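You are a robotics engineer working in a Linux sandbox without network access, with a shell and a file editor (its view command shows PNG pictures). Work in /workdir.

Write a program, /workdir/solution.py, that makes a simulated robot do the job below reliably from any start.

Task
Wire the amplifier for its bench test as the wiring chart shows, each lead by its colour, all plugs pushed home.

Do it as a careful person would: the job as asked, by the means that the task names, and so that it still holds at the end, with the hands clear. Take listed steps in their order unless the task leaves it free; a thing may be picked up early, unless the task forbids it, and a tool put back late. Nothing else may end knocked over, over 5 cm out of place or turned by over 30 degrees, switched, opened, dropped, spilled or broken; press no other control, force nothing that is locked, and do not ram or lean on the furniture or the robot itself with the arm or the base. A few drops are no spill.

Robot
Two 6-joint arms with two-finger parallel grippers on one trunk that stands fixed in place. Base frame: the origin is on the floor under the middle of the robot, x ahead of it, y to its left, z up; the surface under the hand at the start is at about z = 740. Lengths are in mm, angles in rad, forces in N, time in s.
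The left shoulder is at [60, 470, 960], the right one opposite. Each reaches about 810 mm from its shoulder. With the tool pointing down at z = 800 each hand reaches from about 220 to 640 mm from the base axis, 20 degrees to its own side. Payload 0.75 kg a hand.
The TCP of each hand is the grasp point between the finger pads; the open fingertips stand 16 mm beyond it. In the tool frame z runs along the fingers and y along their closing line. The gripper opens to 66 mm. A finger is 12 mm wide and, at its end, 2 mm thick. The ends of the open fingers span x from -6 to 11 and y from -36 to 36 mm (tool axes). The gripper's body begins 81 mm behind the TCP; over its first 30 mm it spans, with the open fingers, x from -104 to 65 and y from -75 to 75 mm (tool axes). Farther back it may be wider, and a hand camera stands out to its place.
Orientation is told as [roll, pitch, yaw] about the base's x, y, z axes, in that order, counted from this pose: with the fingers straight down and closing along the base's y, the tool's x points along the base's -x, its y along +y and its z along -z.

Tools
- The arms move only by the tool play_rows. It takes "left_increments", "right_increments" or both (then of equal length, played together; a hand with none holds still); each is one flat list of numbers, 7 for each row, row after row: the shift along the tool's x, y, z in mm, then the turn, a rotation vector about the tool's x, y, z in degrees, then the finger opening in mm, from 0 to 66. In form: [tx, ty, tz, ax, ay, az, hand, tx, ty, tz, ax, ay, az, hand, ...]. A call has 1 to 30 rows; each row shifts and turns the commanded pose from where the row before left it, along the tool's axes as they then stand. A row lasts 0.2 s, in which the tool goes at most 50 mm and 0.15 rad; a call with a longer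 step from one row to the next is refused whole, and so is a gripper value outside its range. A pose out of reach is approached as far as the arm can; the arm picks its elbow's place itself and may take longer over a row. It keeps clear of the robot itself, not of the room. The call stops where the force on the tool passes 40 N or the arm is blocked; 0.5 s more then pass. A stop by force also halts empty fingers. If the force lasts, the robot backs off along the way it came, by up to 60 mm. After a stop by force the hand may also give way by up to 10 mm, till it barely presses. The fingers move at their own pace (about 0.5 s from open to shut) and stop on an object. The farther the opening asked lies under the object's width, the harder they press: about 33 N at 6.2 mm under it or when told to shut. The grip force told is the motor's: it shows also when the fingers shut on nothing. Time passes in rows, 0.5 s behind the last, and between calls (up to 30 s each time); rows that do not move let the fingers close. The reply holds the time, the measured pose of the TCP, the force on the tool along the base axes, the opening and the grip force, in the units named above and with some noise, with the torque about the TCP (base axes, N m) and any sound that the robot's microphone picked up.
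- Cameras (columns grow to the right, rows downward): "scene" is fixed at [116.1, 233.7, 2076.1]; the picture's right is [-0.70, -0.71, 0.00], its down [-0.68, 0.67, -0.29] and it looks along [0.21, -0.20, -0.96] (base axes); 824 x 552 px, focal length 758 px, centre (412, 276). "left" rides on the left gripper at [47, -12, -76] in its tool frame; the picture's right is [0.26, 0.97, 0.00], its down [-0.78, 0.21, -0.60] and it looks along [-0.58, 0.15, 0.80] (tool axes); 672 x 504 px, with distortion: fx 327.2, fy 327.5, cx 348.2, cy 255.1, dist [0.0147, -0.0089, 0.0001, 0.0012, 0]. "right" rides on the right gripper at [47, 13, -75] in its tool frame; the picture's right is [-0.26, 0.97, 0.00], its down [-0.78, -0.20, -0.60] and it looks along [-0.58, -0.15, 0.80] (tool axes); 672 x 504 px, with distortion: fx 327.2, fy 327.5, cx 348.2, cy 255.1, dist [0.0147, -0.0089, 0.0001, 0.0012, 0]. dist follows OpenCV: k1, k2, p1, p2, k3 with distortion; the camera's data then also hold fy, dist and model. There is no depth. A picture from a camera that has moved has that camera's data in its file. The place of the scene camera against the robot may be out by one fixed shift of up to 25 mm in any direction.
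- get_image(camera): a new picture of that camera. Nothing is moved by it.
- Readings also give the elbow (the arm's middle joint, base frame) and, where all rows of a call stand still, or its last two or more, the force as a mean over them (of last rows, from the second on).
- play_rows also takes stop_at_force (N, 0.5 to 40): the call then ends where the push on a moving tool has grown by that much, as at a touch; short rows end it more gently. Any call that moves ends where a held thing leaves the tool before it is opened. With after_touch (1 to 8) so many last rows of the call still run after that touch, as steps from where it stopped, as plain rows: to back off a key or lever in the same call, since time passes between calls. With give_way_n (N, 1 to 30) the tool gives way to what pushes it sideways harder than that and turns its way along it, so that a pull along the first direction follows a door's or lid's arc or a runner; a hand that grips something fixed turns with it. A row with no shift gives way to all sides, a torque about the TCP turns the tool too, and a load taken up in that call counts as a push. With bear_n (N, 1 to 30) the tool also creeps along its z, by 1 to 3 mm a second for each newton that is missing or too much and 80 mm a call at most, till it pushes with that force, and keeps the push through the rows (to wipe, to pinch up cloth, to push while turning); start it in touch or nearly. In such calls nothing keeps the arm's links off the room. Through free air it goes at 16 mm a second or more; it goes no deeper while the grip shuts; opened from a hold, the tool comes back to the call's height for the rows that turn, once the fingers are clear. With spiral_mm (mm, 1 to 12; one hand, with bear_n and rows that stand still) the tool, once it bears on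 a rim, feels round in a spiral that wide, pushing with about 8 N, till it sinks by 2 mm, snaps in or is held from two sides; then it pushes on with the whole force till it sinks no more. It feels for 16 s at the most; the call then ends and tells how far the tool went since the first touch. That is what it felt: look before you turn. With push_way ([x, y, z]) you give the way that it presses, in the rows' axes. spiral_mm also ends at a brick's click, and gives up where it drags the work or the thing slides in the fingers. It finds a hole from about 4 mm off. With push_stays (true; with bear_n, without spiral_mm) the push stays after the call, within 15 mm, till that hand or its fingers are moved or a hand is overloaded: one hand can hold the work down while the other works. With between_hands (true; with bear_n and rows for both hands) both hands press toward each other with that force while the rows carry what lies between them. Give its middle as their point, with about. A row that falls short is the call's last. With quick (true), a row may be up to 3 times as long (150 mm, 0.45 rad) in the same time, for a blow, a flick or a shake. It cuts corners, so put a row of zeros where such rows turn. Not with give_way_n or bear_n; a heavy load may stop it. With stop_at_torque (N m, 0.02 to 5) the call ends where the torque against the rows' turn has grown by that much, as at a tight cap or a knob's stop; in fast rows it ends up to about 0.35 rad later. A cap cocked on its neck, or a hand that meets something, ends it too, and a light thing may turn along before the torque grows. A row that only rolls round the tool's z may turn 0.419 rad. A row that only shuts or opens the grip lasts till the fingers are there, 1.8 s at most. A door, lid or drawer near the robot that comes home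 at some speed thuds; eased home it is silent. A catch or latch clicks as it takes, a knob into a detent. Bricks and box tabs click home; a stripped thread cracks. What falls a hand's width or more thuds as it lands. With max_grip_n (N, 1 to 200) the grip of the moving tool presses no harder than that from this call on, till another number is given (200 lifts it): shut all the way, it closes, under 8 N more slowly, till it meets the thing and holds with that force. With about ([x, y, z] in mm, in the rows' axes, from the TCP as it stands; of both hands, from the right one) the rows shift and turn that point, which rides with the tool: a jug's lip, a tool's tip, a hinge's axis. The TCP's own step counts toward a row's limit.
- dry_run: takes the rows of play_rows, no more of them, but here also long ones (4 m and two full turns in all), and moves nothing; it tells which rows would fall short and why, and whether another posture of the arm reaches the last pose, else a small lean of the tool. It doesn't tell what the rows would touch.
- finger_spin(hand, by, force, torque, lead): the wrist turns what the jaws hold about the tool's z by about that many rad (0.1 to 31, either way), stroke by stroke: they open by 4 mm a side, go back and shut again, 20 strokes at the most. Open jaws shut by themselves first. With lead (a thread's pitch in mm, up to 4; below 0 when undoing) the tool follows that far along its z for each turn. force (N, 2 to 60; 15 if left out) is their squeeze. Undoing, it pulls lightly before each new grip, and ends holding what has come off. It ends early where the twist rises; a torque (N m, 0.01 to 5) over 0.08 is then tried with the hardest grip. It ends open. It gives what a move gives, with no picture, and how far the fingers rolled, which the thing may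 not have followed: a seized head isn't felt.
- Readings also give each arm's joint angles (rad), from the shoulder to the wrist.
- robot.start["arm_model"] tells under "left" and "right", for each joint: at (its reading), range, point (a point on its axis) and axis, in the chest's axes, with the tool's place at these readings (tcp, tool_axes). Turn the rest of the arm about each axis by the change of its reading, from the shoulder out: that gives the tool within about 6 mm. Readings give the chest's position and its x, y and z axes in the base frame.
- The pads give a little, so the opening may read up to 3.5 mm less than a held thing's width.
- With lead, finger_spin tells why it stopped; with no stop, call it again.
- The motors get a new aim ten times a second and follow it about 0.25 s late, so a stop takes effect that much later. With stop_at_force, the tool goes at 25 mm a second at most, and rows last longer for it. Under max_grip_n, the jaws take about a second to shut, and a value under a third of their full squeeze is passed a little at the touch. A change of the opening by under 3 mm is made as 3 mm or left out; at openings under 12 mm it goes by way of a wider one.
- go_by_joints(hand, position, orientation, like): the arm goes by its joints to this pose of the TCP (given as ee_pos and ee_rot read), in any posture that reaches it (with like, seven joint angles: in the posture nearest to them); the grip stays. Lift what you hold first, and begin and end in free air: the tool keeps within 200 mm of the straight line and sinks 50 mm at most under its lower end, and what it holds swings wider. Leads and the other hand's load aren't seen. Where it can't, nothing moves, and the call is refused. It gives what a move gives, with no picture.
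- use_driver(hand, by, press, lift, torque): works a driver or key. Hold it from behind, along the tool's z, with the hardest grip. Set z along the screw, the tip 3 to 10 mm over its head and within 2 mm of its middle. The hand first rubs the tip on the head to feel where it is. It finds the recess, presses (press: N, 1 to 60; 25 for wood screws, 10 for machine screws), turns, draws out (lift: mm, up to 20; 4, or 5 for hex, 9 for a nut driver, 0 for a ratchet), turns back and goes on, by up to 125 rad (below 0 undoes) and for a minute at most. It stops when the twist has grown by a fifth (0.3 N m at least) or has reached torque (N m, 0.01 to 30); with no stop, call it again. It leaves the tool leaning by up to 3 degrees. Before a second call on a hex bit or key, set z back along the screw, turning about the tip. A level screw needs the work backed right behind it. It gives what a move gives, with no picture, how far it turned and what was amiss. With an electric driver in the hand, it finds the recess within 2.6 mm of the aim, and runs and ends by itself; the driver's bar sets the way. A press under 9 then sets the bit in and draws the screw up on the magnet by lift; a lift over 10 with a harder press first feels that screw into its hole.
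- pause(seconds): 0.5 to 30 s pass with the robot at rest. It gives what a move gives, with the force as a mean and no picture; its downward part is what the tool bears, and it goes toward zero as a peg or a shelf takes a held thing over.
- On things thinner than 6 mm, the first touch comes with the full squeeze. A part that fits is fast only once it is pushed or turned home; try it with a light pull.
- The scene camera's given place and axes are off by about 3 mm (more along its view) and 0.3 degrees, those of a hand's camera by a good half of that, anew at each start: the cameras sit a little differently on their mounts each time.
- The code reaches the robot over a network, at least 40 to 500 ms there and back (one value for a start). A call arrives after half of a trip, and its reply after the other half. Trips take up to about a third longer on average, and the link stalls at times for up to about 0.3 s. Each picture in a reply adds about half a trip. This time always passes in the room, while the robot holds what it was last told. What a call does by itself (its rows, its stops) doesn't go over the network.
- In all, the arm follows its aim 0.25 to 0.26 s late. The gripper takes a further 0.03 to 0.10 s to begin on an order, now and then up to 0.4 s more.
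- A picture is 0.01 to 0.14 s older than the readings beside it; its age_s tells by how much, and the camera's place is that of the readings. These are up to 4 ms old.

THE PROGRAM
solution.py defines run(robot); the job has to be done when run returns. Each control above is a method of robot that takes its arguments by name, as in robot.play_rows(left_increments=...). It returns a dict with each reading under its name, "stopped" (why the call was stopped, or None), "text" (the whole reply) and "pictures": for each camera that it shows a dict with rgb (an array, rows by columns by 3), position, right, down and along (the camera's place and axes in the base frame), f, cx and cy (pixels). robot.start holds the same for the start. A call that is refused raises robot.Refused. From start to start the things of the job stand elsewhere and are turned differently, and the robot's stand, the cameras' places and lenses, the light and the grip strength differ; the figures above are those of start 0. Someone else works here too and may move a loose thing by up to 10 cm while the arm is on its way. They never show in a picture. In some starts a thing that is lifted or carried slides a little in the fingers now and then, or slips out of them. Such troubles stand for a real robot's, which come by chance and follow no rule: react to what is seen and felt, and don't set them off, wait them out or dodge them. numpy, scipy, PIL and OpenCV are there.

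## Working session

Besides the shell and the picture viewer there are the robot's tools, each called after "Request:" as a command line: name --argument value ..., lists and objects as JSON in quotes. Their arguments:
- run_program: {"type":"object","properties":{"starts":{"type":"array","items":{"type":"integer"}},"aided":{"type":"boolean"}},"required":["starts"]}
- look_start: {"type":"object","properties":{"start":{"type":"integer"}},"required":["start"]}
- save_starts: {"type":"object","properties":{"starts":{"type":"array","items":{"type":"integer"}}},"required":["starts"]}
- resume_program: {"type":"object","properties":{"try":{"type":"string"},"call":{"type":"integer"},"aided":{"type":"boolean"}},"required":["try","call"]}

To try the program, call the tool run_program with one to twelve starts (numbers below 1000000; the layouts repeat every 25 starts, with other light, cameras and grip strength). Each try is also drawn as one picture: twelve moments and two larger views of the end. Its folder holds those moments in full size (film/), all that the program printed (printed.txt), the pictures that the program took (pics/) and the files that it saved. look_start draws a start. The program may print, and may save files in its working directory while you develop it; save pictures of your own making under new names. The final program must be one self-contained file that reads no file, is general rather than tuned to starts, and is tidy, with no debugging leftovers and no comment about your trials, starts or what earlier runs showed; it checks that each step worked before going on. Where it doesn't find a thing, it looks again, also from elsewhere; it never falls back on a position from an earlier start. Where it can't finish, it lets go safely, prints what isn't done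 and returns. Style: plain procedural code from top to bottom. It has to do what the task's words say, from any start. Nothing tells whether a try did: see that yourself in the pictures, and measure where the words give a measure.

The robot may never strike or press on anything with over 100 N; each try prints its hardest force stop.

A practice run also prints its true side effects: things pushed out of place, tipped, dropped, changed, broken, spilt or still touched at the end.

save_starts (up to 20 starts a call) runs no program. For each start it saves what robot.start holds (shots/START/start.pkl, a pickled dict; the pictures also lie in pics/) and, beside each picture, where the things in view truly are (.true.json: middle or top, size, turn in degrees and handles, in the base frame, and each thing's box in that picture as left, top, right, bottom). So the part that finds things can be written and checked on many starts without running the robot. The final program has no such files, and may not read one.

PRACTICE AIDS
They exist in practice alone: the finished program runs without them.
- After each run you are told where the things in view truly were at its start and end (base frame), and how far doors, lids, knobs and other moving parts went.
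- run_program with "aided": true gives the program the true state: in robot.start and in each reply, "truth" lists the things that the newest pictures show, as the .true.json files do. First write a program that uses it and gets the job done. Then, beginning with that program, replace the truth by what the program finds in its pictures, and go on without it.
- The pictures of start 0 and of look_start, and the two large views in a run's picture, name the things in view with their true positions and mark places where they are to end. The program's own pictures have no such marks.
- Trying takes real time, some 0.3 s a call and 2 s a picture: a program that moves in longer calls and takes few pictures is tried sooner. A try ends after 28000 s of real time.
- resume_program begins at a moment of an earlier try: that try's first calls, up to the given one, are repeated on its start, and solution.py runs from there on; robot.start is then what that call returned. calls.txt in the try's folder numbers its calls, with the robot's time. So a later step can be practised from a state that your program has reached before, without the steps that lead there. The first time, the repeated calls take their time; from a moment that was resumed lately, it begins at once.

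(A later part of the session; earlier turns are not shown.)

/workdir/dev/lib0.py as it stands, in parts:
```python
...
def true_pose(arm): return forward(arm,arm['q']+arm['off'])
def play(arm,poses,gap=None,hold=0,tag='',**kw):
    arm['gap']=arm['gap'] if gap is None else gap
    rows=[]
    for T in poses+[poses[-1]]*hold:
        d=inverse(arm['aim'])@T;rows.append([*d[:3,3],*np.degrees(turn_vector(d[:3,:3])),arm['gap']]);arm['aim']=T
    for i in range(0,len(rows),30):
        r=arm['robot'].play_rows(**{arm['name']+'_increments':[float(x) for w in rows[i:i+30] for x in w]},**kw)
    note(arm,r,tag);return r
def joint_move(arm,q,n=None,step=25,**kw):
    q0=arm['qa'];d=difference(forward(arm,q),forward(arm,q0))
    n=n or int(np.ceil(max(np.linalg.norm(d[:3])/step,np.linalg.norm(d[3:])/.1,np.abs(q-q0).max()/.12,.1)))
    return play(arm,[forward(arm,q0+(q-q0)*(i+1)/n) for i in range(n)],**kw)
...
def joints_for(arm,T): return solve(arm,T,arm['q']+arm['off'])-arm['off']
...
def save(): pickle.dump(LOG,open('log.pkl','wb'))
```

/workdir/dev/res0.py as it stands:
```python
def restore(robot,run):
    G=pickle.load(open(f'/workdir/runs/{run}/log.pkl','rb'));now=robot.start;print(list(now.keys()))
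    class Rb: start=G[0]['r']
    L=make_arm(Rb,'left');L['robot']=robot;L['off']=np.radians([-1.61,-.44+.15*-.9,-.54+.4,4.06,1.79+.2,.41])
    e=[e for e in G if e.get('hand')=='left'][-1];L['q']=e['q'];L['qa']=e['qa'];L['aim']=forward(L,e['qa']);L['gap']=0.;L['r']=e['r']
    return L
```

View /workdir/dev/mosaic.png

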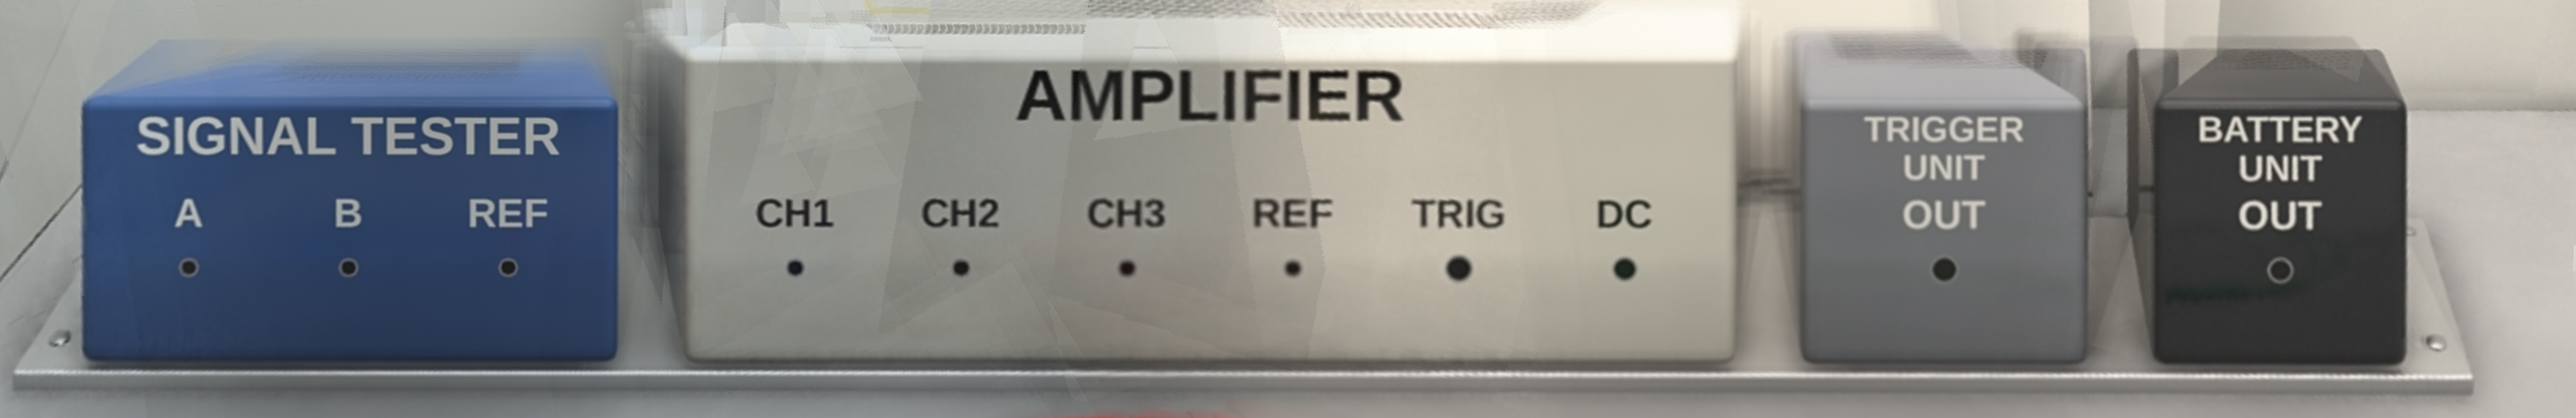

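View /workdir/start0/pics/000_scene.png

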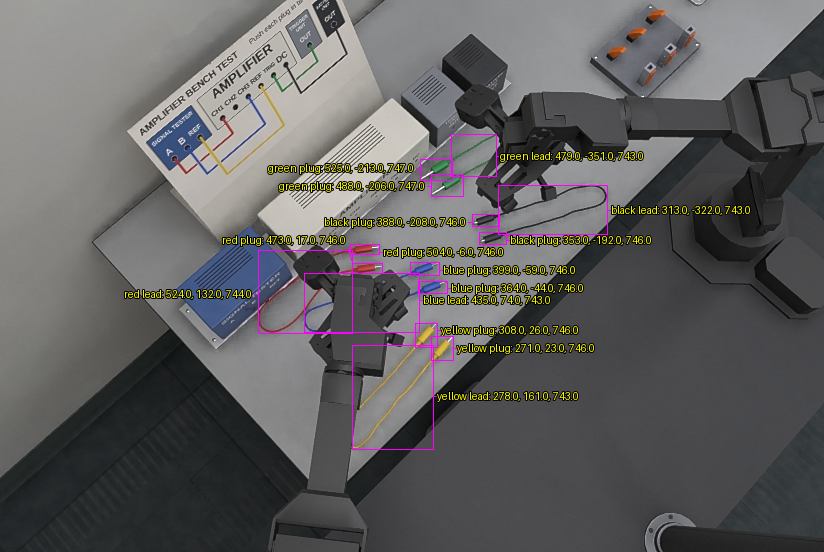

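```bash
cd /workdir; ls runs/006_start1/pics runs/007_start1/pics | head -80; tail -40 runs/006_start1/printed.txt | cut -c1-260; cat runs/007_start1/printed.txt | cut -c1-300; cat dev/e3.py; cat dev/vis.py dev/mont.py
```

```text
runs/006_start1/pics:
000_left.json
000_left.png
000_right.json
000_right.png
000_scene.json
000_scene.png
035_left.json
035_left.png
041_left.json
041_left.png
052_left.json
052_left.png
054_left.json
054_left.png
057_left.json
057_left.png
059_left.json
059_left.png
067_left.json
067_left.png
074_left.json
074_left.png
081_left.json
081_left.png
089_left.json
089_left.png
090_scene.json
090_scene.png

runs/007_start1/pics:
091_left.json
091_left.png
094_left.json
094_left.png
098_left.json
098_left.png
101_left.json
101_left.png
105_left.json
105_left.png
108_left.json
108_left.png
112_left.json
112_left.png
115_left.json
115_left.png
118_left.json
118_left.png
122_left.json
122_left.png
   err [ 0.46  0.57 -0.16  0.03  0.2  -0.19]
settle t=48.7 p=[426.62   3.34 763.51] rot=[ -0.42 -24.91 -89.84] dq=[ -3.9  31.    1.   20.3 -17.4 -26.3] lag=[ -1.4   4.4 -15.5  -4.1   3.9   7. ] F=[-5.1, 5.9, 6.5] gap=31.9 gf=0.1  
settle t=50.4 p=[428.5    3.24 764.94] rot=[ -0.24 -24.51 -89.88] dq=[  0.    2.4 -12.8 -15.3  10.6  13.4] lag=[  4.1 -26.   -8.4   1.5   0.6   3.8] F=[-0.3, 1.0, 0.5] gap=32.1 gf=0.1  
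   err [-0.5  -1.38  5.29 -0.49 -0.22 -0.02]
settle t=51.8 p=[427.65   2.95 762.38] rot=[  0.05 -24.79 -89.95] dq=[  1.6   0.3  10.9   7.2 -17.2  -8. ] lag=[  3.9 -26.7   0.9   5.9   0.6  -3.9] F=[7.7, -6.0, 2.0] gap=32.1 gf=0.1  
settle t=52.8 p=[427.57   1.25 765.35] rot=[ -0.01 -24.82 -90.27] dq=[  1.3  -0.4 -10.5  -2.2  12.2   0.8] lag=[  2.4 -26.9   0.2  11.2  -4.6  -6.4] F=[-6.2, 8.8, 0.8] gap=32.1 gf=0.1  
   err [ 0.43  0.61 -1.13 -0.18 -0.01  0.28]
settle t=54.9 p=[428.16  -0.03 762.27] rot=[ -0.17 -25.79 -89.73] dq=[ -2.8   5.4   6.5  26.6 -19.3 -16.7] lag=[-1.6 16.4  4.1 -6.9  0.2  3.4] F=[-2.8, 3.7, 13.4] gap=31.6 gf=0.1  
settle t=55.9 p=[428.08  -0.05 762.15] rot=[  0.26 -25.34 -90.27] dq=[  2.9   0.6  -3.3 -14.6   2.3   5.5] lag=[  1.1  18.2  -3.8 -10.5   6.    7.7] F=[-8.5, 9.6, 14.3] gap=31.6 gf=0.2  
   err [-0.08  1.91 -1.92  0.34  0.24  0.16]
settle t=57.2 p=[428.1    0.04 762.07] rot=[  0.14 -25.44 -90.03] dq=[-0.7 -0.3  1.5  3.4 -1.4  0.4] lag=[ -3.8  26.3   5.1 -15.   -4.3   8.4] F=[-0.9, 0.0, 17.7] gap=31.8 gf=0.0  
settle t=58.2 p=[428.41   0.06 761.94] rot=[  0.25 -25.44 -90.03] dq=[ 0.1 -0.   0.5 -1.3 -2.3  1. ] lag=[ -4.9  34.4  -6.6 -18.1  -2.8   8.1] F=[-6.5, 7.8, 23.2] gap=32.1 gf=0.0  
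   err [-0.41  1.8  -4.72  0.44  0.23 -0.08]
close t=60.5 p=[429.09  -0.5  762.12] rot=[  0.24 -25.37 -89.81] dq=[ 0.5  2.3 -5.8 -4.5  2.4  8.3] lag=[ -5.4  32.2  -0.9 -13.6  -5.2  -0.2] F=[-12.5, 11.5, 21.4] gap=11.9 gf=32.8  
lift t=62.4 p=[421.43   7.05 797.91] rot=[ -1.95 -23.08 -89.28] dq=[  0.6 -75.2   4.1 -48.6 115.2  63.7] lag=[ -2.2 -49.  -13.4  -4.5  15.9   7.1] F=[10.0, -11.2, -5.6] gap=11.9 gf=32.9  
carry t=67.0 p=[460.59 163.5  802.04] rot=[  1.99 -23.12  -0.62] dq=[ -38.2 -249.2  472.3 -886.7 -198.2 2100.8] lag=[ -3.8 -46.3   5.2  -1.9  -4.7   1.1] F=[7.5, -8.1, -5.7] gap=11.9 gf=32.6  
settle t=69.5 p=[482.18 164.19 782.84] rot=[  0.77 -24.2    0.  ] dq=[-34.   70.1 -48.9 -20.7 -54.4   2. ] lag=[ -3.7  -3.5 -14.5   2.1   2.2  -8.8] F=[-6.6, 6.6, 3.0] gap=11.9 gf=32.6  
settle t=71.2 p=[483.64 164.27 784.34] rot=[  0.85 -24.    -0.19] dq=[ -3.2  -0.   -7.7  11.5   7.  -17.6] lag=[ -0.4 -31.5 -15.8  -3.8   3.3   2.2] F=[-2.0, 1.7, -2.0] gap=11.9 gf=33.5  
settle t=72.5 p=[485.95 163.06 788.36] rot=[  0.44 -24.73   0.29] dq=[  0.8  -5.6  -1.8 -12.   -2.2  16. ] lag=[  5.3 -43.4 -15.2   1.6   5.4  -3. ] F=[5.7, -4.6, -5.5] gap=11.8 gf=33.2  
settle t=73.7 p=[481.65 162.58 790.85] rot=[  0.23 -24.61   0.33] dq=[  5.4 -13.3  14.9   3.1  -1.4   3.6] lag=[  2.4 -42.1  -8.8   5.1   8.8 -11.7] F=[9.1, -6.9, -6.9] gap=11.8 gf=33.1  
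settle t=75.6 p=[481.69 166.25 781.96] rot=[  1.27 -23.74  -0.41] dq=[ -5.8  19.7  -5.9   5.7   3.9 -18.1] lag=[  0.1  -4.4 -17.2   1.7   8.4  -2.3] F=[-6.5, 4.8, 3.1] gap=11.8 gf=33.2  
   err [ 4.15 -5.37 12.16 -1.16 -1.26  0.19]
settle t=77.2 p=[499.08 162.97 783.63] rot=[  0.78 -24.03   0.21] dq=[-19.5  33.2 -72.5  27.1  21.5 -40.6] lag=[ -1.7  -8.2 -11.3  -1.9   3.7  -0.6] F=[-7.6, 6.7, 3.0] gap=11.8 gf=33.1  
settle t=78.5 p=[497.13 164.27 781.14] rot=[  1.26 -24.08  -0.15] dq=[  2.7   1.    9.1 -13.1  -3.3   9.9] lag=[  1.2 -37.2   2.5   5.5  -4.9  -6.1] F=[7.7, -5.9, -2.2] gap=11.8 gf=33.4  
settle t=80.0 p=[498.96 162.62 788.79] rot=[  0.13 -24.41   0.39] dq=[ -3.4 -16.1   1.5  14.4  -5.  -10.1] lag=[ -0.9 -44.4 -10.2  -0.5  -1.3  -4.2] F=[1.6, -3.7, -5.5] gap=11.8 gf=32.6  
settle t=81.0 p=[500.14 162.38 793.02] rot=[  0.05 -24.8    0.51] dq=[ 0.3 -7.4 -0.8 -4.5  3.6  3.5] lag=[  4.4 -44.1 -14.1  -4.4   3.4   0.4] F=[1.7, -0.7, -7.2] gap=11.8 gf=33.7  
settle t=82.1 p=[500.36 161.47 794.28] rot=[  0.37 -25.1    0.13] dq=[ 3.4 -0.5 -2.3 -9.3  3.8  3.8] lag=[  2.5 -43.3 -15.7   3.4  -0.4  -7.5] F=[-0.1, 0.0, -5.4] gap=11.8 gf=32.7  
   err [ 0.48 -0.6  -0.16 -0.34  0.1   0.01]
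settle t=84.4 p=[506.81 160.62 784.41] rot=[  0.63 -24.4   -0.08] dq=[ -9.6  38.1 -38.9  18.7   5.7 -27.2] lag=[-4.7 -9.1 -6.5  4.3  2.8 -7.8] F=[-7.7, 7.5, 2.8] gap=11.8 gf=32.8  
settle t=85.7 p=[504.9  163.26 781.77] rot=[  0.76 -23.78  -0.21] dq=[ -3.9  -0.3   8.1  11.   -1.7 -12.4] lag=[ -2.7 -36.8   6.7  -5.7  -2.5   4.3] F=[7.1, -6.3, -2.3] gap=11.8 gf=32.8  
settle t=87.1 p=[505.29 163.18 786.09] rot=[  0.81 -24.29  -0.02] dq=[  2.5  -9.    3.  -11.8   3.6  13.1] lag=[  2.3 -50.5   4.7  -4.    0.9   3.3] F=[8.7, -6.4, -5.8] gap=11.8 gf=32.7  
settle t=88.6 p=[506.77 160.82 792.14] rot=[  0.09 -24.77   0.2 ] dq=[  0.3 -10.7  -1.1   4.2  -3.   -2.8] lag=[ -3.6 -53.5  -6.4   0.3  -3.1  -0.4] F=[2.6, -2.9, -5.3] gap=11.8 gf=33.0  
settle t=89.6 p=[508.75 161.64 795.9 ] rot=[ -0.22 -25.04   0.37] dq=[-4.2 -7.4  0.6  2.3 -1.5 -4.8] lag=[ -0.3 -49.1  -7.9  -7.6   5.4   8.6] F=[2.5, -2.8, -5.0] gap=11.8 gf=32.7  
   err [-0.91 -0.76 -1.78  0.2   0.04  0.02]
settle t=92.1 p=[510.41 164.52 783.74] rot=[  0.89 -23.86   0.23] dq=[ -6.   33.8 -23.8   9.8  15.2 -12.9] lag=[-0.2 -5.1 -6.2 -3.4 -1.2  1.7] F=[-8.4, 7.9, 2.9] gap=11.8 gf=32.8  
settle t=93.6 p=[510.23 164.27 783.92] rot=[  1.06 -23.99  -0.04] dq=[ 1.5 -0.5  1.  -4.8 -0.3  1. ] lag=[  4.  -32.6   6.3  -4.8  -9.8   5. ] F=[0.4, 0.1, -1.1] gap=11.8 gf=33.0  
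settle t=94.9 p=[510.04 162.97 784.14] rot=[  0.6  -24.04  -0.05] dq=[-0.  -1.6  2.5  5.1 -8.1 -3.8] lag=[  5.1 -49.5   4.5 -11.2  -8.   11.7] F=[9.6, -7.6, -5.5] gap=11.8 gf=33.0  
settle t=96.3 p=[511.47 161.64 793.71] rot=[  0.28 -24.73   0.46] dq=[  2.5 -17.3  -1.1  -5.7   9.5  10. ] lag=[  3.7 -49.3  -6.3 -12.   -4.2   8.4] F=[0.2, -0.4, -6.3] gap=11.8 gf=33.1  
settle t=97.4 p=[512.68 162.42 794.59] rot=[  0.42 -24.98   0.2 ] dq=[-1.6 -1.3  0.4 -5.5 -1.5 -1.5] lag=[ -2.6 -47.7  -7.3  -7.3 -10.4  -3.9] F=[1.3, -2.2, -5.4] gap=11.8 gf=32.6  
   err [ 0.16 -1.55 -0.46 -0.38 -0.02 -0.08]
['stopped', 'text', 'clock', 'left_ee_pos', 'left_ee_rot', 'left_contact_force', 'left_ft_torque', 'left_finger_gap', 'left_grip_force', 'left_joint angles', 'left_elbow', 'right_ee_pos', 'right_ee_rot', 'right_contact_force', 'right_ft_torque', 'right_finger_gap', 'right_grip_force', 'right_joint a
x-31 t=98.7 p=[515.58 162.03 795.11] rot=[ -0.38 -25.12   0.75] dq=[-5.8  1.7 -4.7  8.6 -9.2 -4. ] lag=[  0.3   0.1 -17.7  -0.5   5.8  -3.9] F=[-5.8, 4.5, 1.7] gap=11.8 gf=33.3  
x-29 t=100.1 p=[517.2  160.95 794.01] rot=[ -0.39 -25.18   0.75] dq=[-0.3  7.3 -9.6  0.3  1.4 -1.1] lag=[ -2.1  -3.  -16.6   2.5   7.2  -9. ] F=[-8.4, 7.1, 3.2] gap=11.8 gf=33.1  
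x-27 t=101.4 p=[519.68 161.01 794.13] rot=[ -0.53 -25.16   0.74] dq=[ -4.2   4.1  -8.7   6.7   0.5 -10.5] lag=[ -0.5  -2.8 -16.4  -0.8   9.5  -4.6] F=[-9.1, 7.3, 2.5] gap=11.8 gf=32.9  
x-25 t=102.9 p=[521.14 160.97 793.93] rot=[ -0.54 -25.09   0.84] dq=[-1.9  4.1 -7.7  4.   3.7 -4.2] lag=[ -1.2  -2.6 -17.2  -1.5   8.6  -6.5] F=[-11.4, 8.3, 2.9] gap=11.8 gf=32.6  
x-23 t=104.2 p=[521.35 160.67 793.94] rot=[ -0.54 -24.84   1.04] dq=[-0.4  2.5 -6.5  7.1  7.1 -3.8] lag=[ -3.4  -0.7 -19.4  -5.2   4.5  -8.8] F=[-15.6, 10.0, 6.7] gap=11.8 gf=32.7  
x-21 t=105.7 p=[521.48 160.2  793.75] rot=[ -0.15 -24.42   0.95] dq=[  0.7   5.4 -12.4   8.3  15.7  -9.1] lag=[ -6.7  -1.7 -15.7 -10.2  -8.2  -5.8] F=[-19.9, 13.1, 8.7] gap=11.8 gf=33.0  
x-19 t=106.9 p=[521.55 160.1  792.75] rot=[  0.08 -24.37   0.89] dq=[ 1.   3.8 -3.9 -2.2  3.9  1.7] lag=[-10.2  -1.1 -20.6  -4.8  -9.1 -13.5] F=[-21.9, 13.3, 7.7] gap=11.8 gf=33.0  
x-17 t=108.4 p=[522.04 159.32 791.19] rot=[  0.07 -24.13   0.76] dq=[-0.7  6.1 -7.2  7.2  2.1 -8.6] lag=[-12.   -2.7 -22.3  -8.7  -8.1 -10.9] F=[-21.3, 12.8, 8.0] gap=11.8 gf=32.9  
x-15 t=109.6 p=[522.62 158.95 788.03] rot=[  0.3  -23.85   0.52] dq=[-0.6 10.1 -9.   4.2  3.3 -7.3] lag=[-13.9  -8.4 -22.2  -9.6  -8.2  -9.6] F=[-24.3, 12.3, 5.4] gap=11.8 gf=32.9  
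x-13 t=111.1 p=[525.75 159.41 788.33] rot=[  0.27 -23.83   0.62] dq=[ -4.7   5.7 -12.7   5.3   5.1  -8.6] lag=[-11.7  -9.5 -18.5 -11.6 -10.2  -7. ] F=[-24.1, 14.2, 6.3] gap=11.8 gf=32.9  
x-11 t=112.4 p=[526.07 159.32 787.95] rot=[  0.33 -23.59   0.71] dq=[-0.8  3.3 -6.4  5.9  6.3 -4.6] lag=[-13.5  -8.3 -21.1 -14.3 -13.3  -8.3] F=[-24.0, 14.6, 7.1] gap=11.8 gf=33.0  
x-9 t=113.9 p=[526.65 159.06 786.67] rot=[  0.33 -23.41   0.81] dq=[-0.8  5.3 -6.5  4.3  3.2 -2.8] lag=[-15.1  -9.  -23.8 -15.3 -13.2 -11.5] F=[-26.8, 14.8, 7.4] gap=11.9 gf=32.7  
x-7 t=115.1 p=[527.43 158.9  785.3 ] rot=[  0.55 -22.99   0.78] dq=[ -1.4   7.9 -12.7   8.7  11.   -9.7] lag=[-16.2 -12.3 -20.3 -20.8 -20.9  -7.7] F=[-29.4, 16.8, 7.1] gap=11.9 gf=33.0  
x-5 t=116.6 p=[527.89 159.12 784.24] rot=[  0.55 -22.76   0.82] dq=[-1.8  3.9 -4.8  6.   2.8 -5.8] lag=[-16.9 -11.5 -24.8 -23.6 -20.3  -7.8] F=[-31.1, 17.4, 7.8] gap=12.0 gf=33.3  
x-3 t=117.9 p=[528.08 159.21 783.75] rot=[  0.55 -22.7    0.82] dq=[-0.6  1.5 -1.4  1.4  0.2 -1.7] lag=[-18.7  -8.3 -32.8 -21.8 -17.1 -12. ] F=[-32.8, 15.8, 9.2] gap=11.9 gf=33.3  
x-1 t=119.4 p=[528.66 159.26 783.08] rot=[  0.61 -22.33   1.12] dq=[ -1.4   5.5 -10.3   7.8  10.3  -3.4] lag=[-19.7  -9.  -32.  -26.4 -24.  -14.4] F=[-0.6, -0.4, 4.0] gap=11.9 gf=33.2 stopped in row 3 (left hand): the force on the tool passed its limit at 40 N (the readings are from after the stop);
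x1 t=120.6 p=[528.66 159.37 783.08] rot=[  0.61 -22.33   1.12] dq=[-0.2 -0.2  0.4 -0.1 -0.2 -0. ] lag=[-22.   -4.  -41.9 -23.2 -20.2 -20.2] F=[-5.9, 4.7, 3.7] gap=11.9 gf=32.3  ['stops so far: 1, the hardest at 40 N']
x3 t=122.1 p=[528.61 159.39 783.29] rot=[  0.61 -22.15   1.16] dq=[-0.7  0.4 -2.6  4.8  3.9 -4.1] lag=[-23.7   0.5 -49.  -24.9 -20.5 -21.8] F=[-16.1, 12.2, 4.0] gap=11.9 gf=32.9  ['stops so far: 1, the hardest at 40 N']
x5 t=123.4 p=[528.64 159.39 783.41] rot=[  0.71 -21.91   1.14] dq=[-0.5  1.6 -5.   5.1  6.8 -5.4] lag=[-25.6   3.7 -53.8 -26.8 -23.6 -22.2] F=[-19.7, 13.5, 4.0] gap=11.9 gf=32.7  ['stops so far: 1, the hardest at 40 N']
def run(robot):
    LOG.append(dict(tag='start',r=robot.start))
    L=make_arm(robot,'left');R=make_arm(robot,'right')
    L['off']=np.radians([-1.61,-.44+.15*-.9,-.54+.4,4.06,1.79+.2,.41])
    sync(R,joints_for(R,hand_pose([330,-420,950],0,0)))
    sync(L,joints_for(L,hand_pose([470,150,830],25,0)))
    for sg in (1,-1,1):
        for i in range(8):
            joint_move(L,L['qa']+sg*np.array([5,10,-8,5,5,5])*1e-3,n=2,hold=1,tag=f'stair{sg}')
    tilt=25
    def at(c,yaw,grip=0):
        T=hand_pose([0,0,0],tilt,yaw);T[:3,3]=np.array(c)-T[:3,2]*11.5;return T
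    c=np.array([428,-3,749.8])
    joint_move(L,joints_for(L,at(c+[0,20,70],-90)),gap=32,hold=1,tag='above');snap(L,'above')
    settle(L,at(c+[0,0,20],-90),tol=1);snap(L,'near')
    for z in (10,4,0,-3): settle(L,at(c+[0,0,z],-90),tol=1,tries=2)
    snap(L,'down')
    play(L,[L['aim']],gap=0,hold=4,tag='close');snap(L,'closed')
    joint_move(L,joints_for(L,at(c+[0,0,70],-90)),hold=1,tag='lift');snap(L,'lifted')
    s=np.array([552.1+1.5-2.9,-176+3+333.9,740+41.9+1.8])
    joint_move(L,joints_for(L,at(s+[-80,0,30],.3)),hold=1,tag='carry');snap(L,'carried')
    for x in (-60,-45,-38,-33):
        settle(L,at(s+[x,0,0],.3));snap(L,f'x{x}')
    robot.get_image(camera='scene')
    save()
import numpy as np, cv2
def K(p): return np.array([[p['f'],0,p['cx']],[0,p.get('fy',p['f']),p['cy']],[0,0,1.]])
def D(p): return np.array(p.get('dist',np.zeros(5)),float)
def campose(p):
    R=np.array([p['right'],p['down'],p['along']],float).T;u,_,v=np.linalg.svd(R)
    return np.array(p['position'],float),u@v
def proj(p,pose,X):
    X=np.asarray(X,float);c=(X-pose[0])@pose[1];z=np.maximum(c[...,2],1e-3);x=c[...,0]/z;y=c[...,1]/z
    k1,k2,p1,p2,k3=D(p);r=np.minimum(x*x+y*y,3);g=1+k1*r+k2*r*r
    return np.stack([p['f']*(x*g+2*p1*x*y+p2*(r+2*x*x))+p['cx'],p.get('fy',p['f'])*(y*g+p1*(r+2*y*y)+2*p2*x*y)+p['cy']],-1)
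def rays(p,pose,uv):
    n=cv2.undistortPoints(np.asarray(uv,float).reshape(-1,1,2),K(p),D(p)).reshape(-1,2)
    return np.c_[n,np.ones(len(n))]@pose[1].T
def warp(p,pose,X,img=None,interp=cv2.INTER_CUBIC):
    uv=proj(p,pose,X).astype(np.float32)
    return cv2.remap(p['rgb'] if img is None else img,uv[...,0],uv[...,1],interp)
import sys
from PIL import Image, ImageDraw
# usage: mont.py out cols scale files...
out,cols,sc=sys.argv[1],int(sys.argv[2]),float(sys.argv[3]);fs=sys.argv[4:]
ims=[Image.open(f).convert('RGB') for f in fs]
ims=[i.rotate(180) if ('left' in f or 'right' in f) else i for i,f in zip(ims,fs)]
w,h=int(672*sc),int(504*sc)
M=Image.new('RGB',(w*cols,h*((len(ims)+cols-1)//cols)))
for k,(i,f) in enumerate(zip(ims,fs)):
    i=i.resize((w,h),Image.LANCZOS);ImageDraw.Draw(i).text((3,3),f.split('/')[-1],fill=(255,255,0));M.paste(i,(w*(k%cols),h*(k//cols)))
M.save(out)
```

```bash
cd /workdir; python3 dev/mont.py v/m1.png 3 1 runs/006_start1/pics/{035,041,052,054,067,089}_left.png; python3 dev/mont.py v/m2.png 3 1 runs/007_start1/pics/{091,094,098,105,112,122}_left.png; cat runs/006_start1/calls.txt | sed -n 1,80p | cut -c1-100 | tail -45
```

```text
29 41.7 s play_rows
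30 43.3 s play_rows
31 44.4 s play_rows
32 45.8 s play_rows
33 46.0 s get_image
34 48.7 s play_rows
35 50.4 s play_rows
36 51.8 s play_rows
37 52.8 s play_rows
38 54.9 s play_rows
39 55.9 s play_rows
40 57.2 s play_rows
41 58.2 s play_rows
42 58.4 s get_image
43 60.5 s play_rows
44 60.6 s get_image
45 62.4 s play_rows
46 62.5 s get_image
47 67.0 s play_rows
48 67.2 s get_image
49 69.5 s play_rows
50 71.2 s play_rows
51 72.5 s play_rows
52 73.7 s play_rows
53 75.6 s play_rows
54 75.7 s get_image
55 77.2 s play_rows
56 78.5 s play_rows
57 80.0 s play_rows
58 81.0 s play_rows
59 82.1 s play_rows
60 82.3 s get_image
61 84.4 s play_rows
62 85.7 s play_rows
63 87.1 s play_rows
64 88.6 s play_rows
65 89.6 s play_rows
66 89.8 s get_image
67 92.1 s play_rows
68 93.6 s play_rows
69 94.9 s play_rows
70 96.3 s play_rows
71 97.4 s play_rows
72 97.5 s get_image
73 97.8 s get_image
```

View /workdir/v/m1.png

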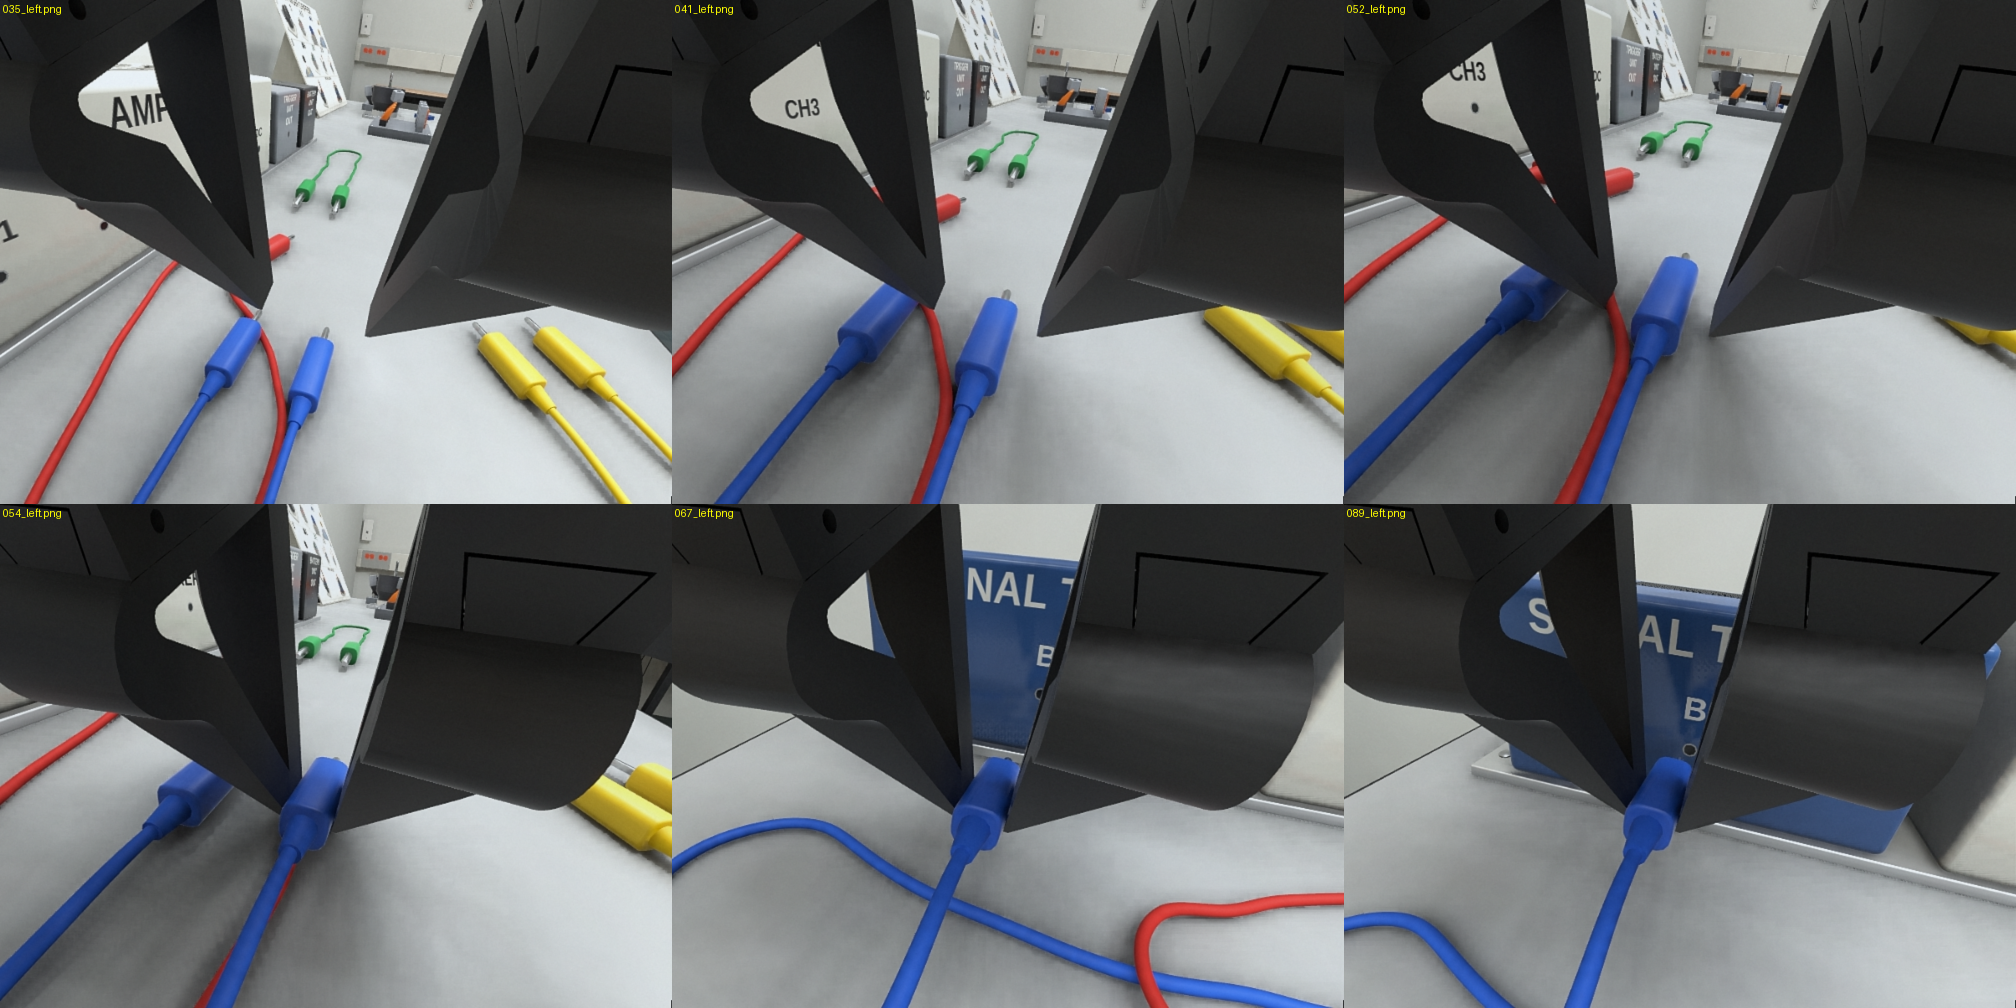

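View /workdir/v/m2.png

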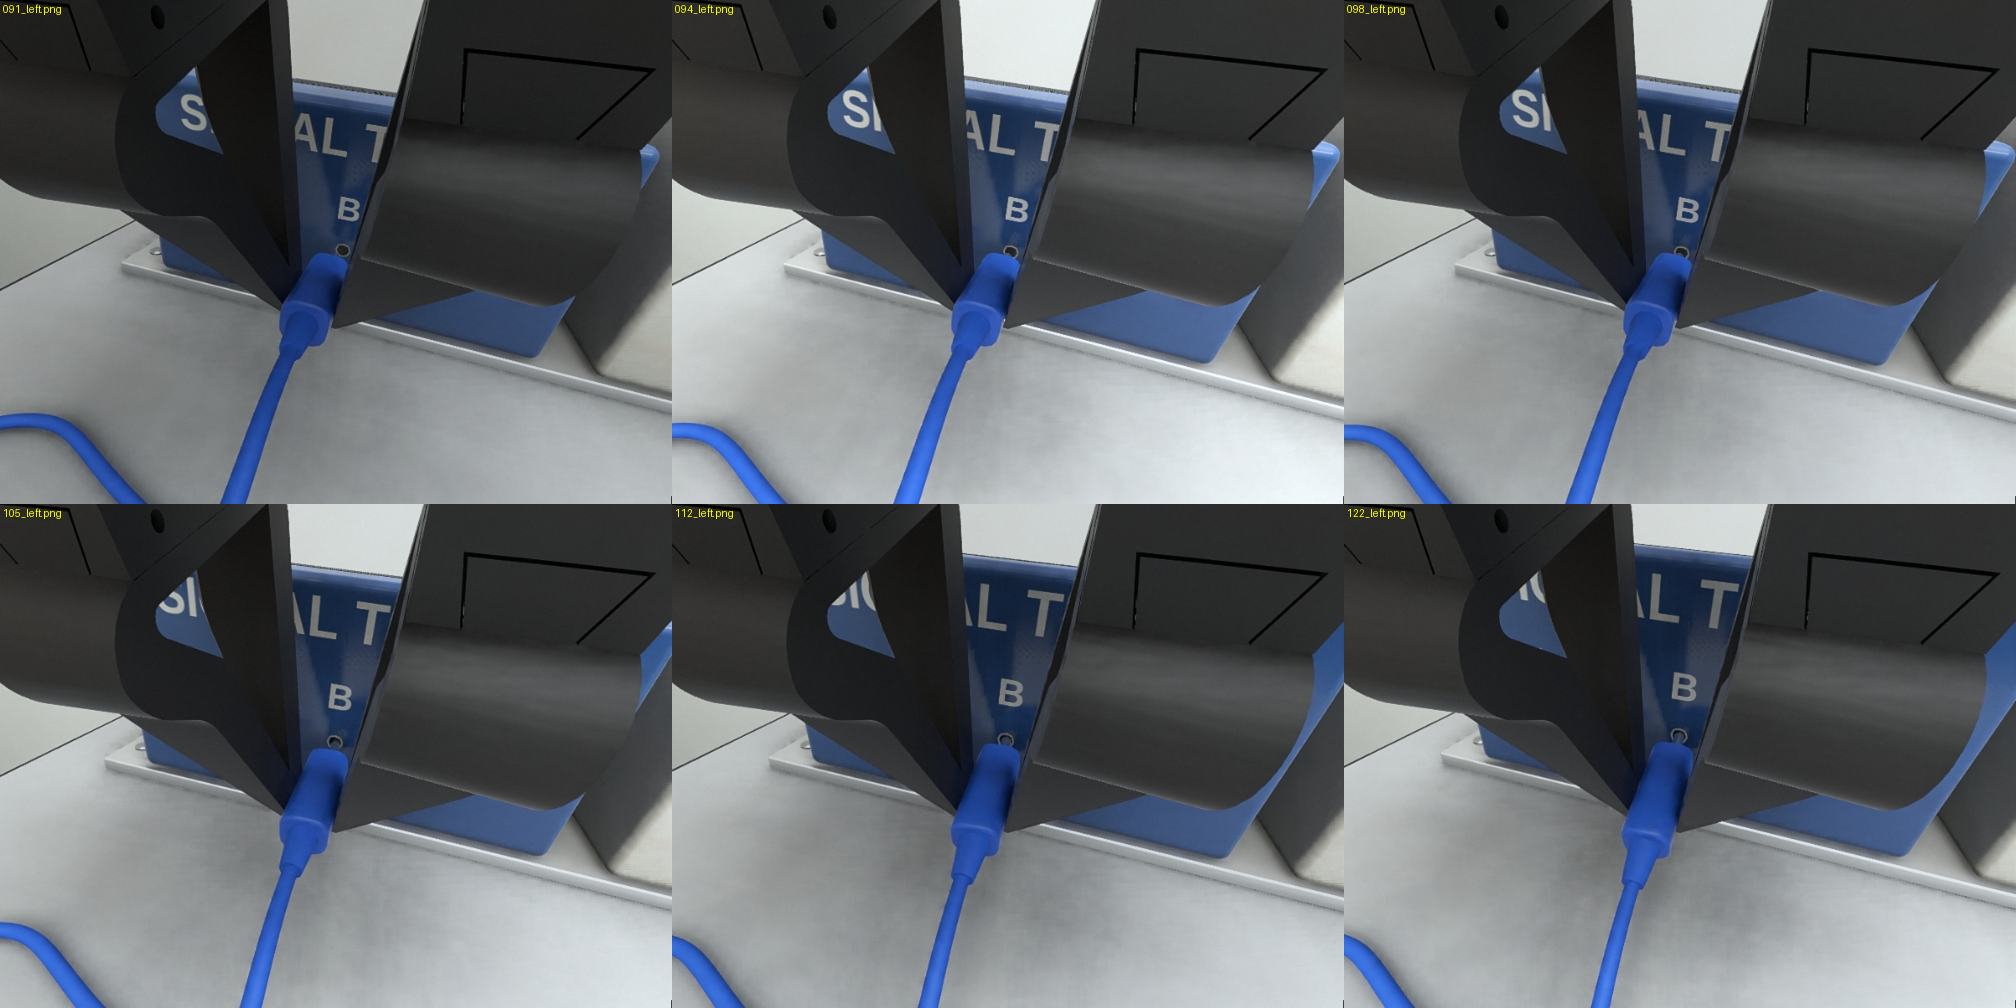

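```bash
cd /workdir; cat > dev/e5.py <<'E'
def run(robot):
    L=restore(robot,'006_start1')
    T=true_pose(L);T[0,3]-=40;T[2,3]+=10
    joint_move(L,joints_for(L,T)+np.array([0,-25,-5,0,0,0])*1e-3,hold=1,tag='back')
    for j,st,n in ((3,1.5,22),(3,-1.5,14),(4,1.5,16),(0,1,10),(0,-1,12)):
        for i in range(n):
            joint_move(L,L['qa']+np.eye(6)[j]*st*1e-3,n=1,tag=f'j{j}')
    for i in range(4): play(L,[L['aim']],tag='still')
    save()
E
cat dev/lib0.py dev/res0.py dev/e5.py > solution.py
```

```text
(no output)
```

Request:
resume_program --try "006_start1" --call 71

```text
start 1: the program ran to its end; ended at 166 s after 79 calls; force stops 0; side effects: blue lead b is still touched; picture: runs/008_start1/film.png
truly, at the start (base frame, mm): red lead middle [481.0, 22.0, 743.0]; red plug middle [519.0, -109.0, 746.0], turned -8.0 degrees; red plug middle [483.0, -97.0, 746.0], turned 153.0 degrees; blue lead middle [447.0, 132.0, 743.0]; blue plug middle [465.0, -5.0, 746.0], turned 82.0 degrees; blue plug middle [427.0, -4.0, 746.0], turned 9.0 degrees; yellow lead middle [253.0, 71.0, 742.0]; yellow plug middle [333.0, -42.0, 746.0], turned -161.0 degrees; yellow plug middle [299.0, -60.0, 746.0], turned -161.0 degrees; green lead middle [482.0, -362.0, 743.0]; green plug middle [494.0, -216.0, 747.0], turned 9.0 degrees; green plug middle [456.0, -218.0, 747.0], turned 176.0 degrees; black lead middle [281.0, -332.0, 743.0]; black plug middle [342.0, -210.0, 746.0], turned -9.0 degrees; black plug middle [306.0, -198.0, 746.0], turned 151.0 degrees; wiring chart middle [760.0, -176.0, 891.0], turned -87.0 degrees
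truly, at the end (base frame, mm): red lead middle [478.0, 25.0, 743.0]; red plug middle [519.0, -109.0, 746.0], turned -10.0 degrees; red plug middle [477.0, -89.0, 746.0], turned 137.0 degrees; blue lead middle [441.0, 170.0, 754.0]; blue plug middle [465.0, -5.0, 746.0], turned 10.0 degrees; blue plug middle [477.0, 166.0, 789.0], turned -17.0 degrees; yellow lead middle [253.0, 71.0, 742.0]; yellow plug middle [333.0, -42.0, 746.0], turned -161.0 degrees; yellow plug middle [299.0, -60.0, 746.0], turned -161.0 degrees; green lead middle [482.0, -362.0, 743.0]; green plug middle [494.0, -216.0, 747.0], turned 9.0 degrees; green plug middle [456.0, -218.0, 747.0], turned 176.0 degrees; black lead middle [281.0, -332.0, 743.0]; black plug middle [342.0, -210.0, 746.0], turned -9.0 degrees; black plug middle [306.0, -198.0, 746.0], turned 151.0 degrees; finger link middle [368.0, -685.0, 778.0], turned 90.0 degrees
64 162.79 803.18] rot=[  1.41 -24.03   0.32] dq=[ 0.5  0.5 -1.7 -0.4  2.7 -0.5] lag=[ -1.2 -27.2  -1.1   0.4  -4.    0.5] F=[0.4, -0.8, -1.9] gap=11.8 gf=33.0  
j0 t=155.5 p=[467.64 162.89 803.18] rot=[  1.41 -24.03   0.32] dq=[-0.2 -0.2  0.4 -0.1 -0.2 -0. ] lag=[ -2.1 -27.   -1.4   0.5  -3.8   0.5] F=[0.7, -0.8, -1.1] gap=11.8 gf=33.0  
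j0 t=156.3 p=[467.97 163.13 803.28] rot=[  1.41 -24.15   0.33] dq=[-0.3 -0.4  1.  -3.5 -1.5  2.9] lag=[ -2.8 -26.7  -2.5   4.1  -2.2  -2.4] F=[0.5, -1.4, -1.4] gap=11.8 gf=32.8  
j0 t=157.2 p=[468.26 163.23 803.28] rot=[  1.41 -24.15   0.33] dq=[-0.6  0.4 -0.7  0.4  0.  -1. ] lag=[ -3.1 -27.   -1.8   3.6  -2.3  -1.4] F=[1.3, -1.2, -1.1] gap=11.8 gf=33.1  
j0 t=158.1 p=[467.92 163.51 803.01] rot=[  1.08 -23.84   0.76] dq=[-2.3 -0.6  0.4 10.8 -0.7 -4. ] lag=[ -1.8 -26.4  -2.2  -7.1  -1.5   2.6] F=[-1.4, 1.4, -1.9] gap=11.8 gf=33.4  
j0 t=158.9 p=[467.91 163.91 803.21] rot=[  1.08 -23.84   0.76] dq=[-0.6 -1.1  1.4 -0.  -0.4 -0.5] lag=[ -2.2 -25.3  -3.5  -7.1  -1.1   3.1] F=[-4.4, 3.7, -2.2] gap=11.8 gf=33.7  
j0 t=159.8 p=[468.94 164.89 803.31] rot=[  1.18 -23.78   0.76] dq=[-2.9  0.8 -2.4  2.   2.3 -4.7] lag=[ -0.3 -26.1  -1.2  -9.1  -3.4   7.8] F=[-1.0, 1.2, -1.4] gap=11.8 gf=33.5  
j0 t=160.6 p=[469.04 165.09 803.41] rot=[  1.18 -23.78   0.76] dq=[-0.5 -0.4  0.3  0.2 -0.1 -0.6] lag=[ -0.9 -25.7  -1.5  -9.3  -3.3   8.3] F=[-0.4, 0.0, -1.5] gap=11.8 gf=33.0  
j0 t=161.5 p=[469.98 166.18 803.7 ] rot=[  1.18 -23.78   0.98] dq=[-2.7 -0.2 -1.   0.5  1.5  0.3] lag=[  0.9 -25.5  -0.5  -9.8  -4.8   8. ] F=[0.2, -1.5, -0.9] gap=11.8 gf=33.1  
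j0 t=162.3 p=[470.08 166.18 803.7 ] rot=[  1.18 -23.78   0.98] dq=[-0.2  0.2 -0.4  0.2  0.1 -0.3] lag=[  0.  -25.7  -0.1 -10.   -4.8   8.3] F=[0.2, -0.7, -1.6] gap=11.8 gf=33.1  
still t=163.2 p=[470.18 166.18 803.8 ] rot=[  1.18 -23.78   0.98] dq=[-0.2 -0.  -0.4  0.3  0.3 -0.5] lag=[  0.2 -25.7   0.2 -10.3  -5.1   8.9] F=[0.0, -0.3, -0.5] gap=11.8 gf=33.3  
still t=164.1 p=[470.17 166.18 803.9 ] rot=[  1.18 -23.77   0.98] dq=[-0.  -0.2 -0.   0.2  0.2 -0.2] lag=[  0.2 -25.5   0.3 -10.5  -5.3   9.1] F=[-0.2, -1.2, -2.4] gap=11.8 gf=33.1  
still t=164.9 p=[470.27 166.17 803.9 ] rot=[  1.18 -23.77   0.98] dq=[-0.2  0.2 -0.4  0.2  0.1 -0.3] lag=[  0.4 -25.7   0.6 -10.6  -5.4   9.4] F=[0.5, -0.7, -1.1] gap=11.8 gf=33.2  
still t=165.8 p=[470.27 166.17 804.  ] rot=[  1.18 -23.77   0.98] dq=[-0.  -0.2 -0.   0.2  0.2 -0.2] lag=[  0.4 -25.5   0.6 -10.8  -5.6   9.6] F=[0.4, 0.7, -1.5] gap=11.8 gf=33.3
```

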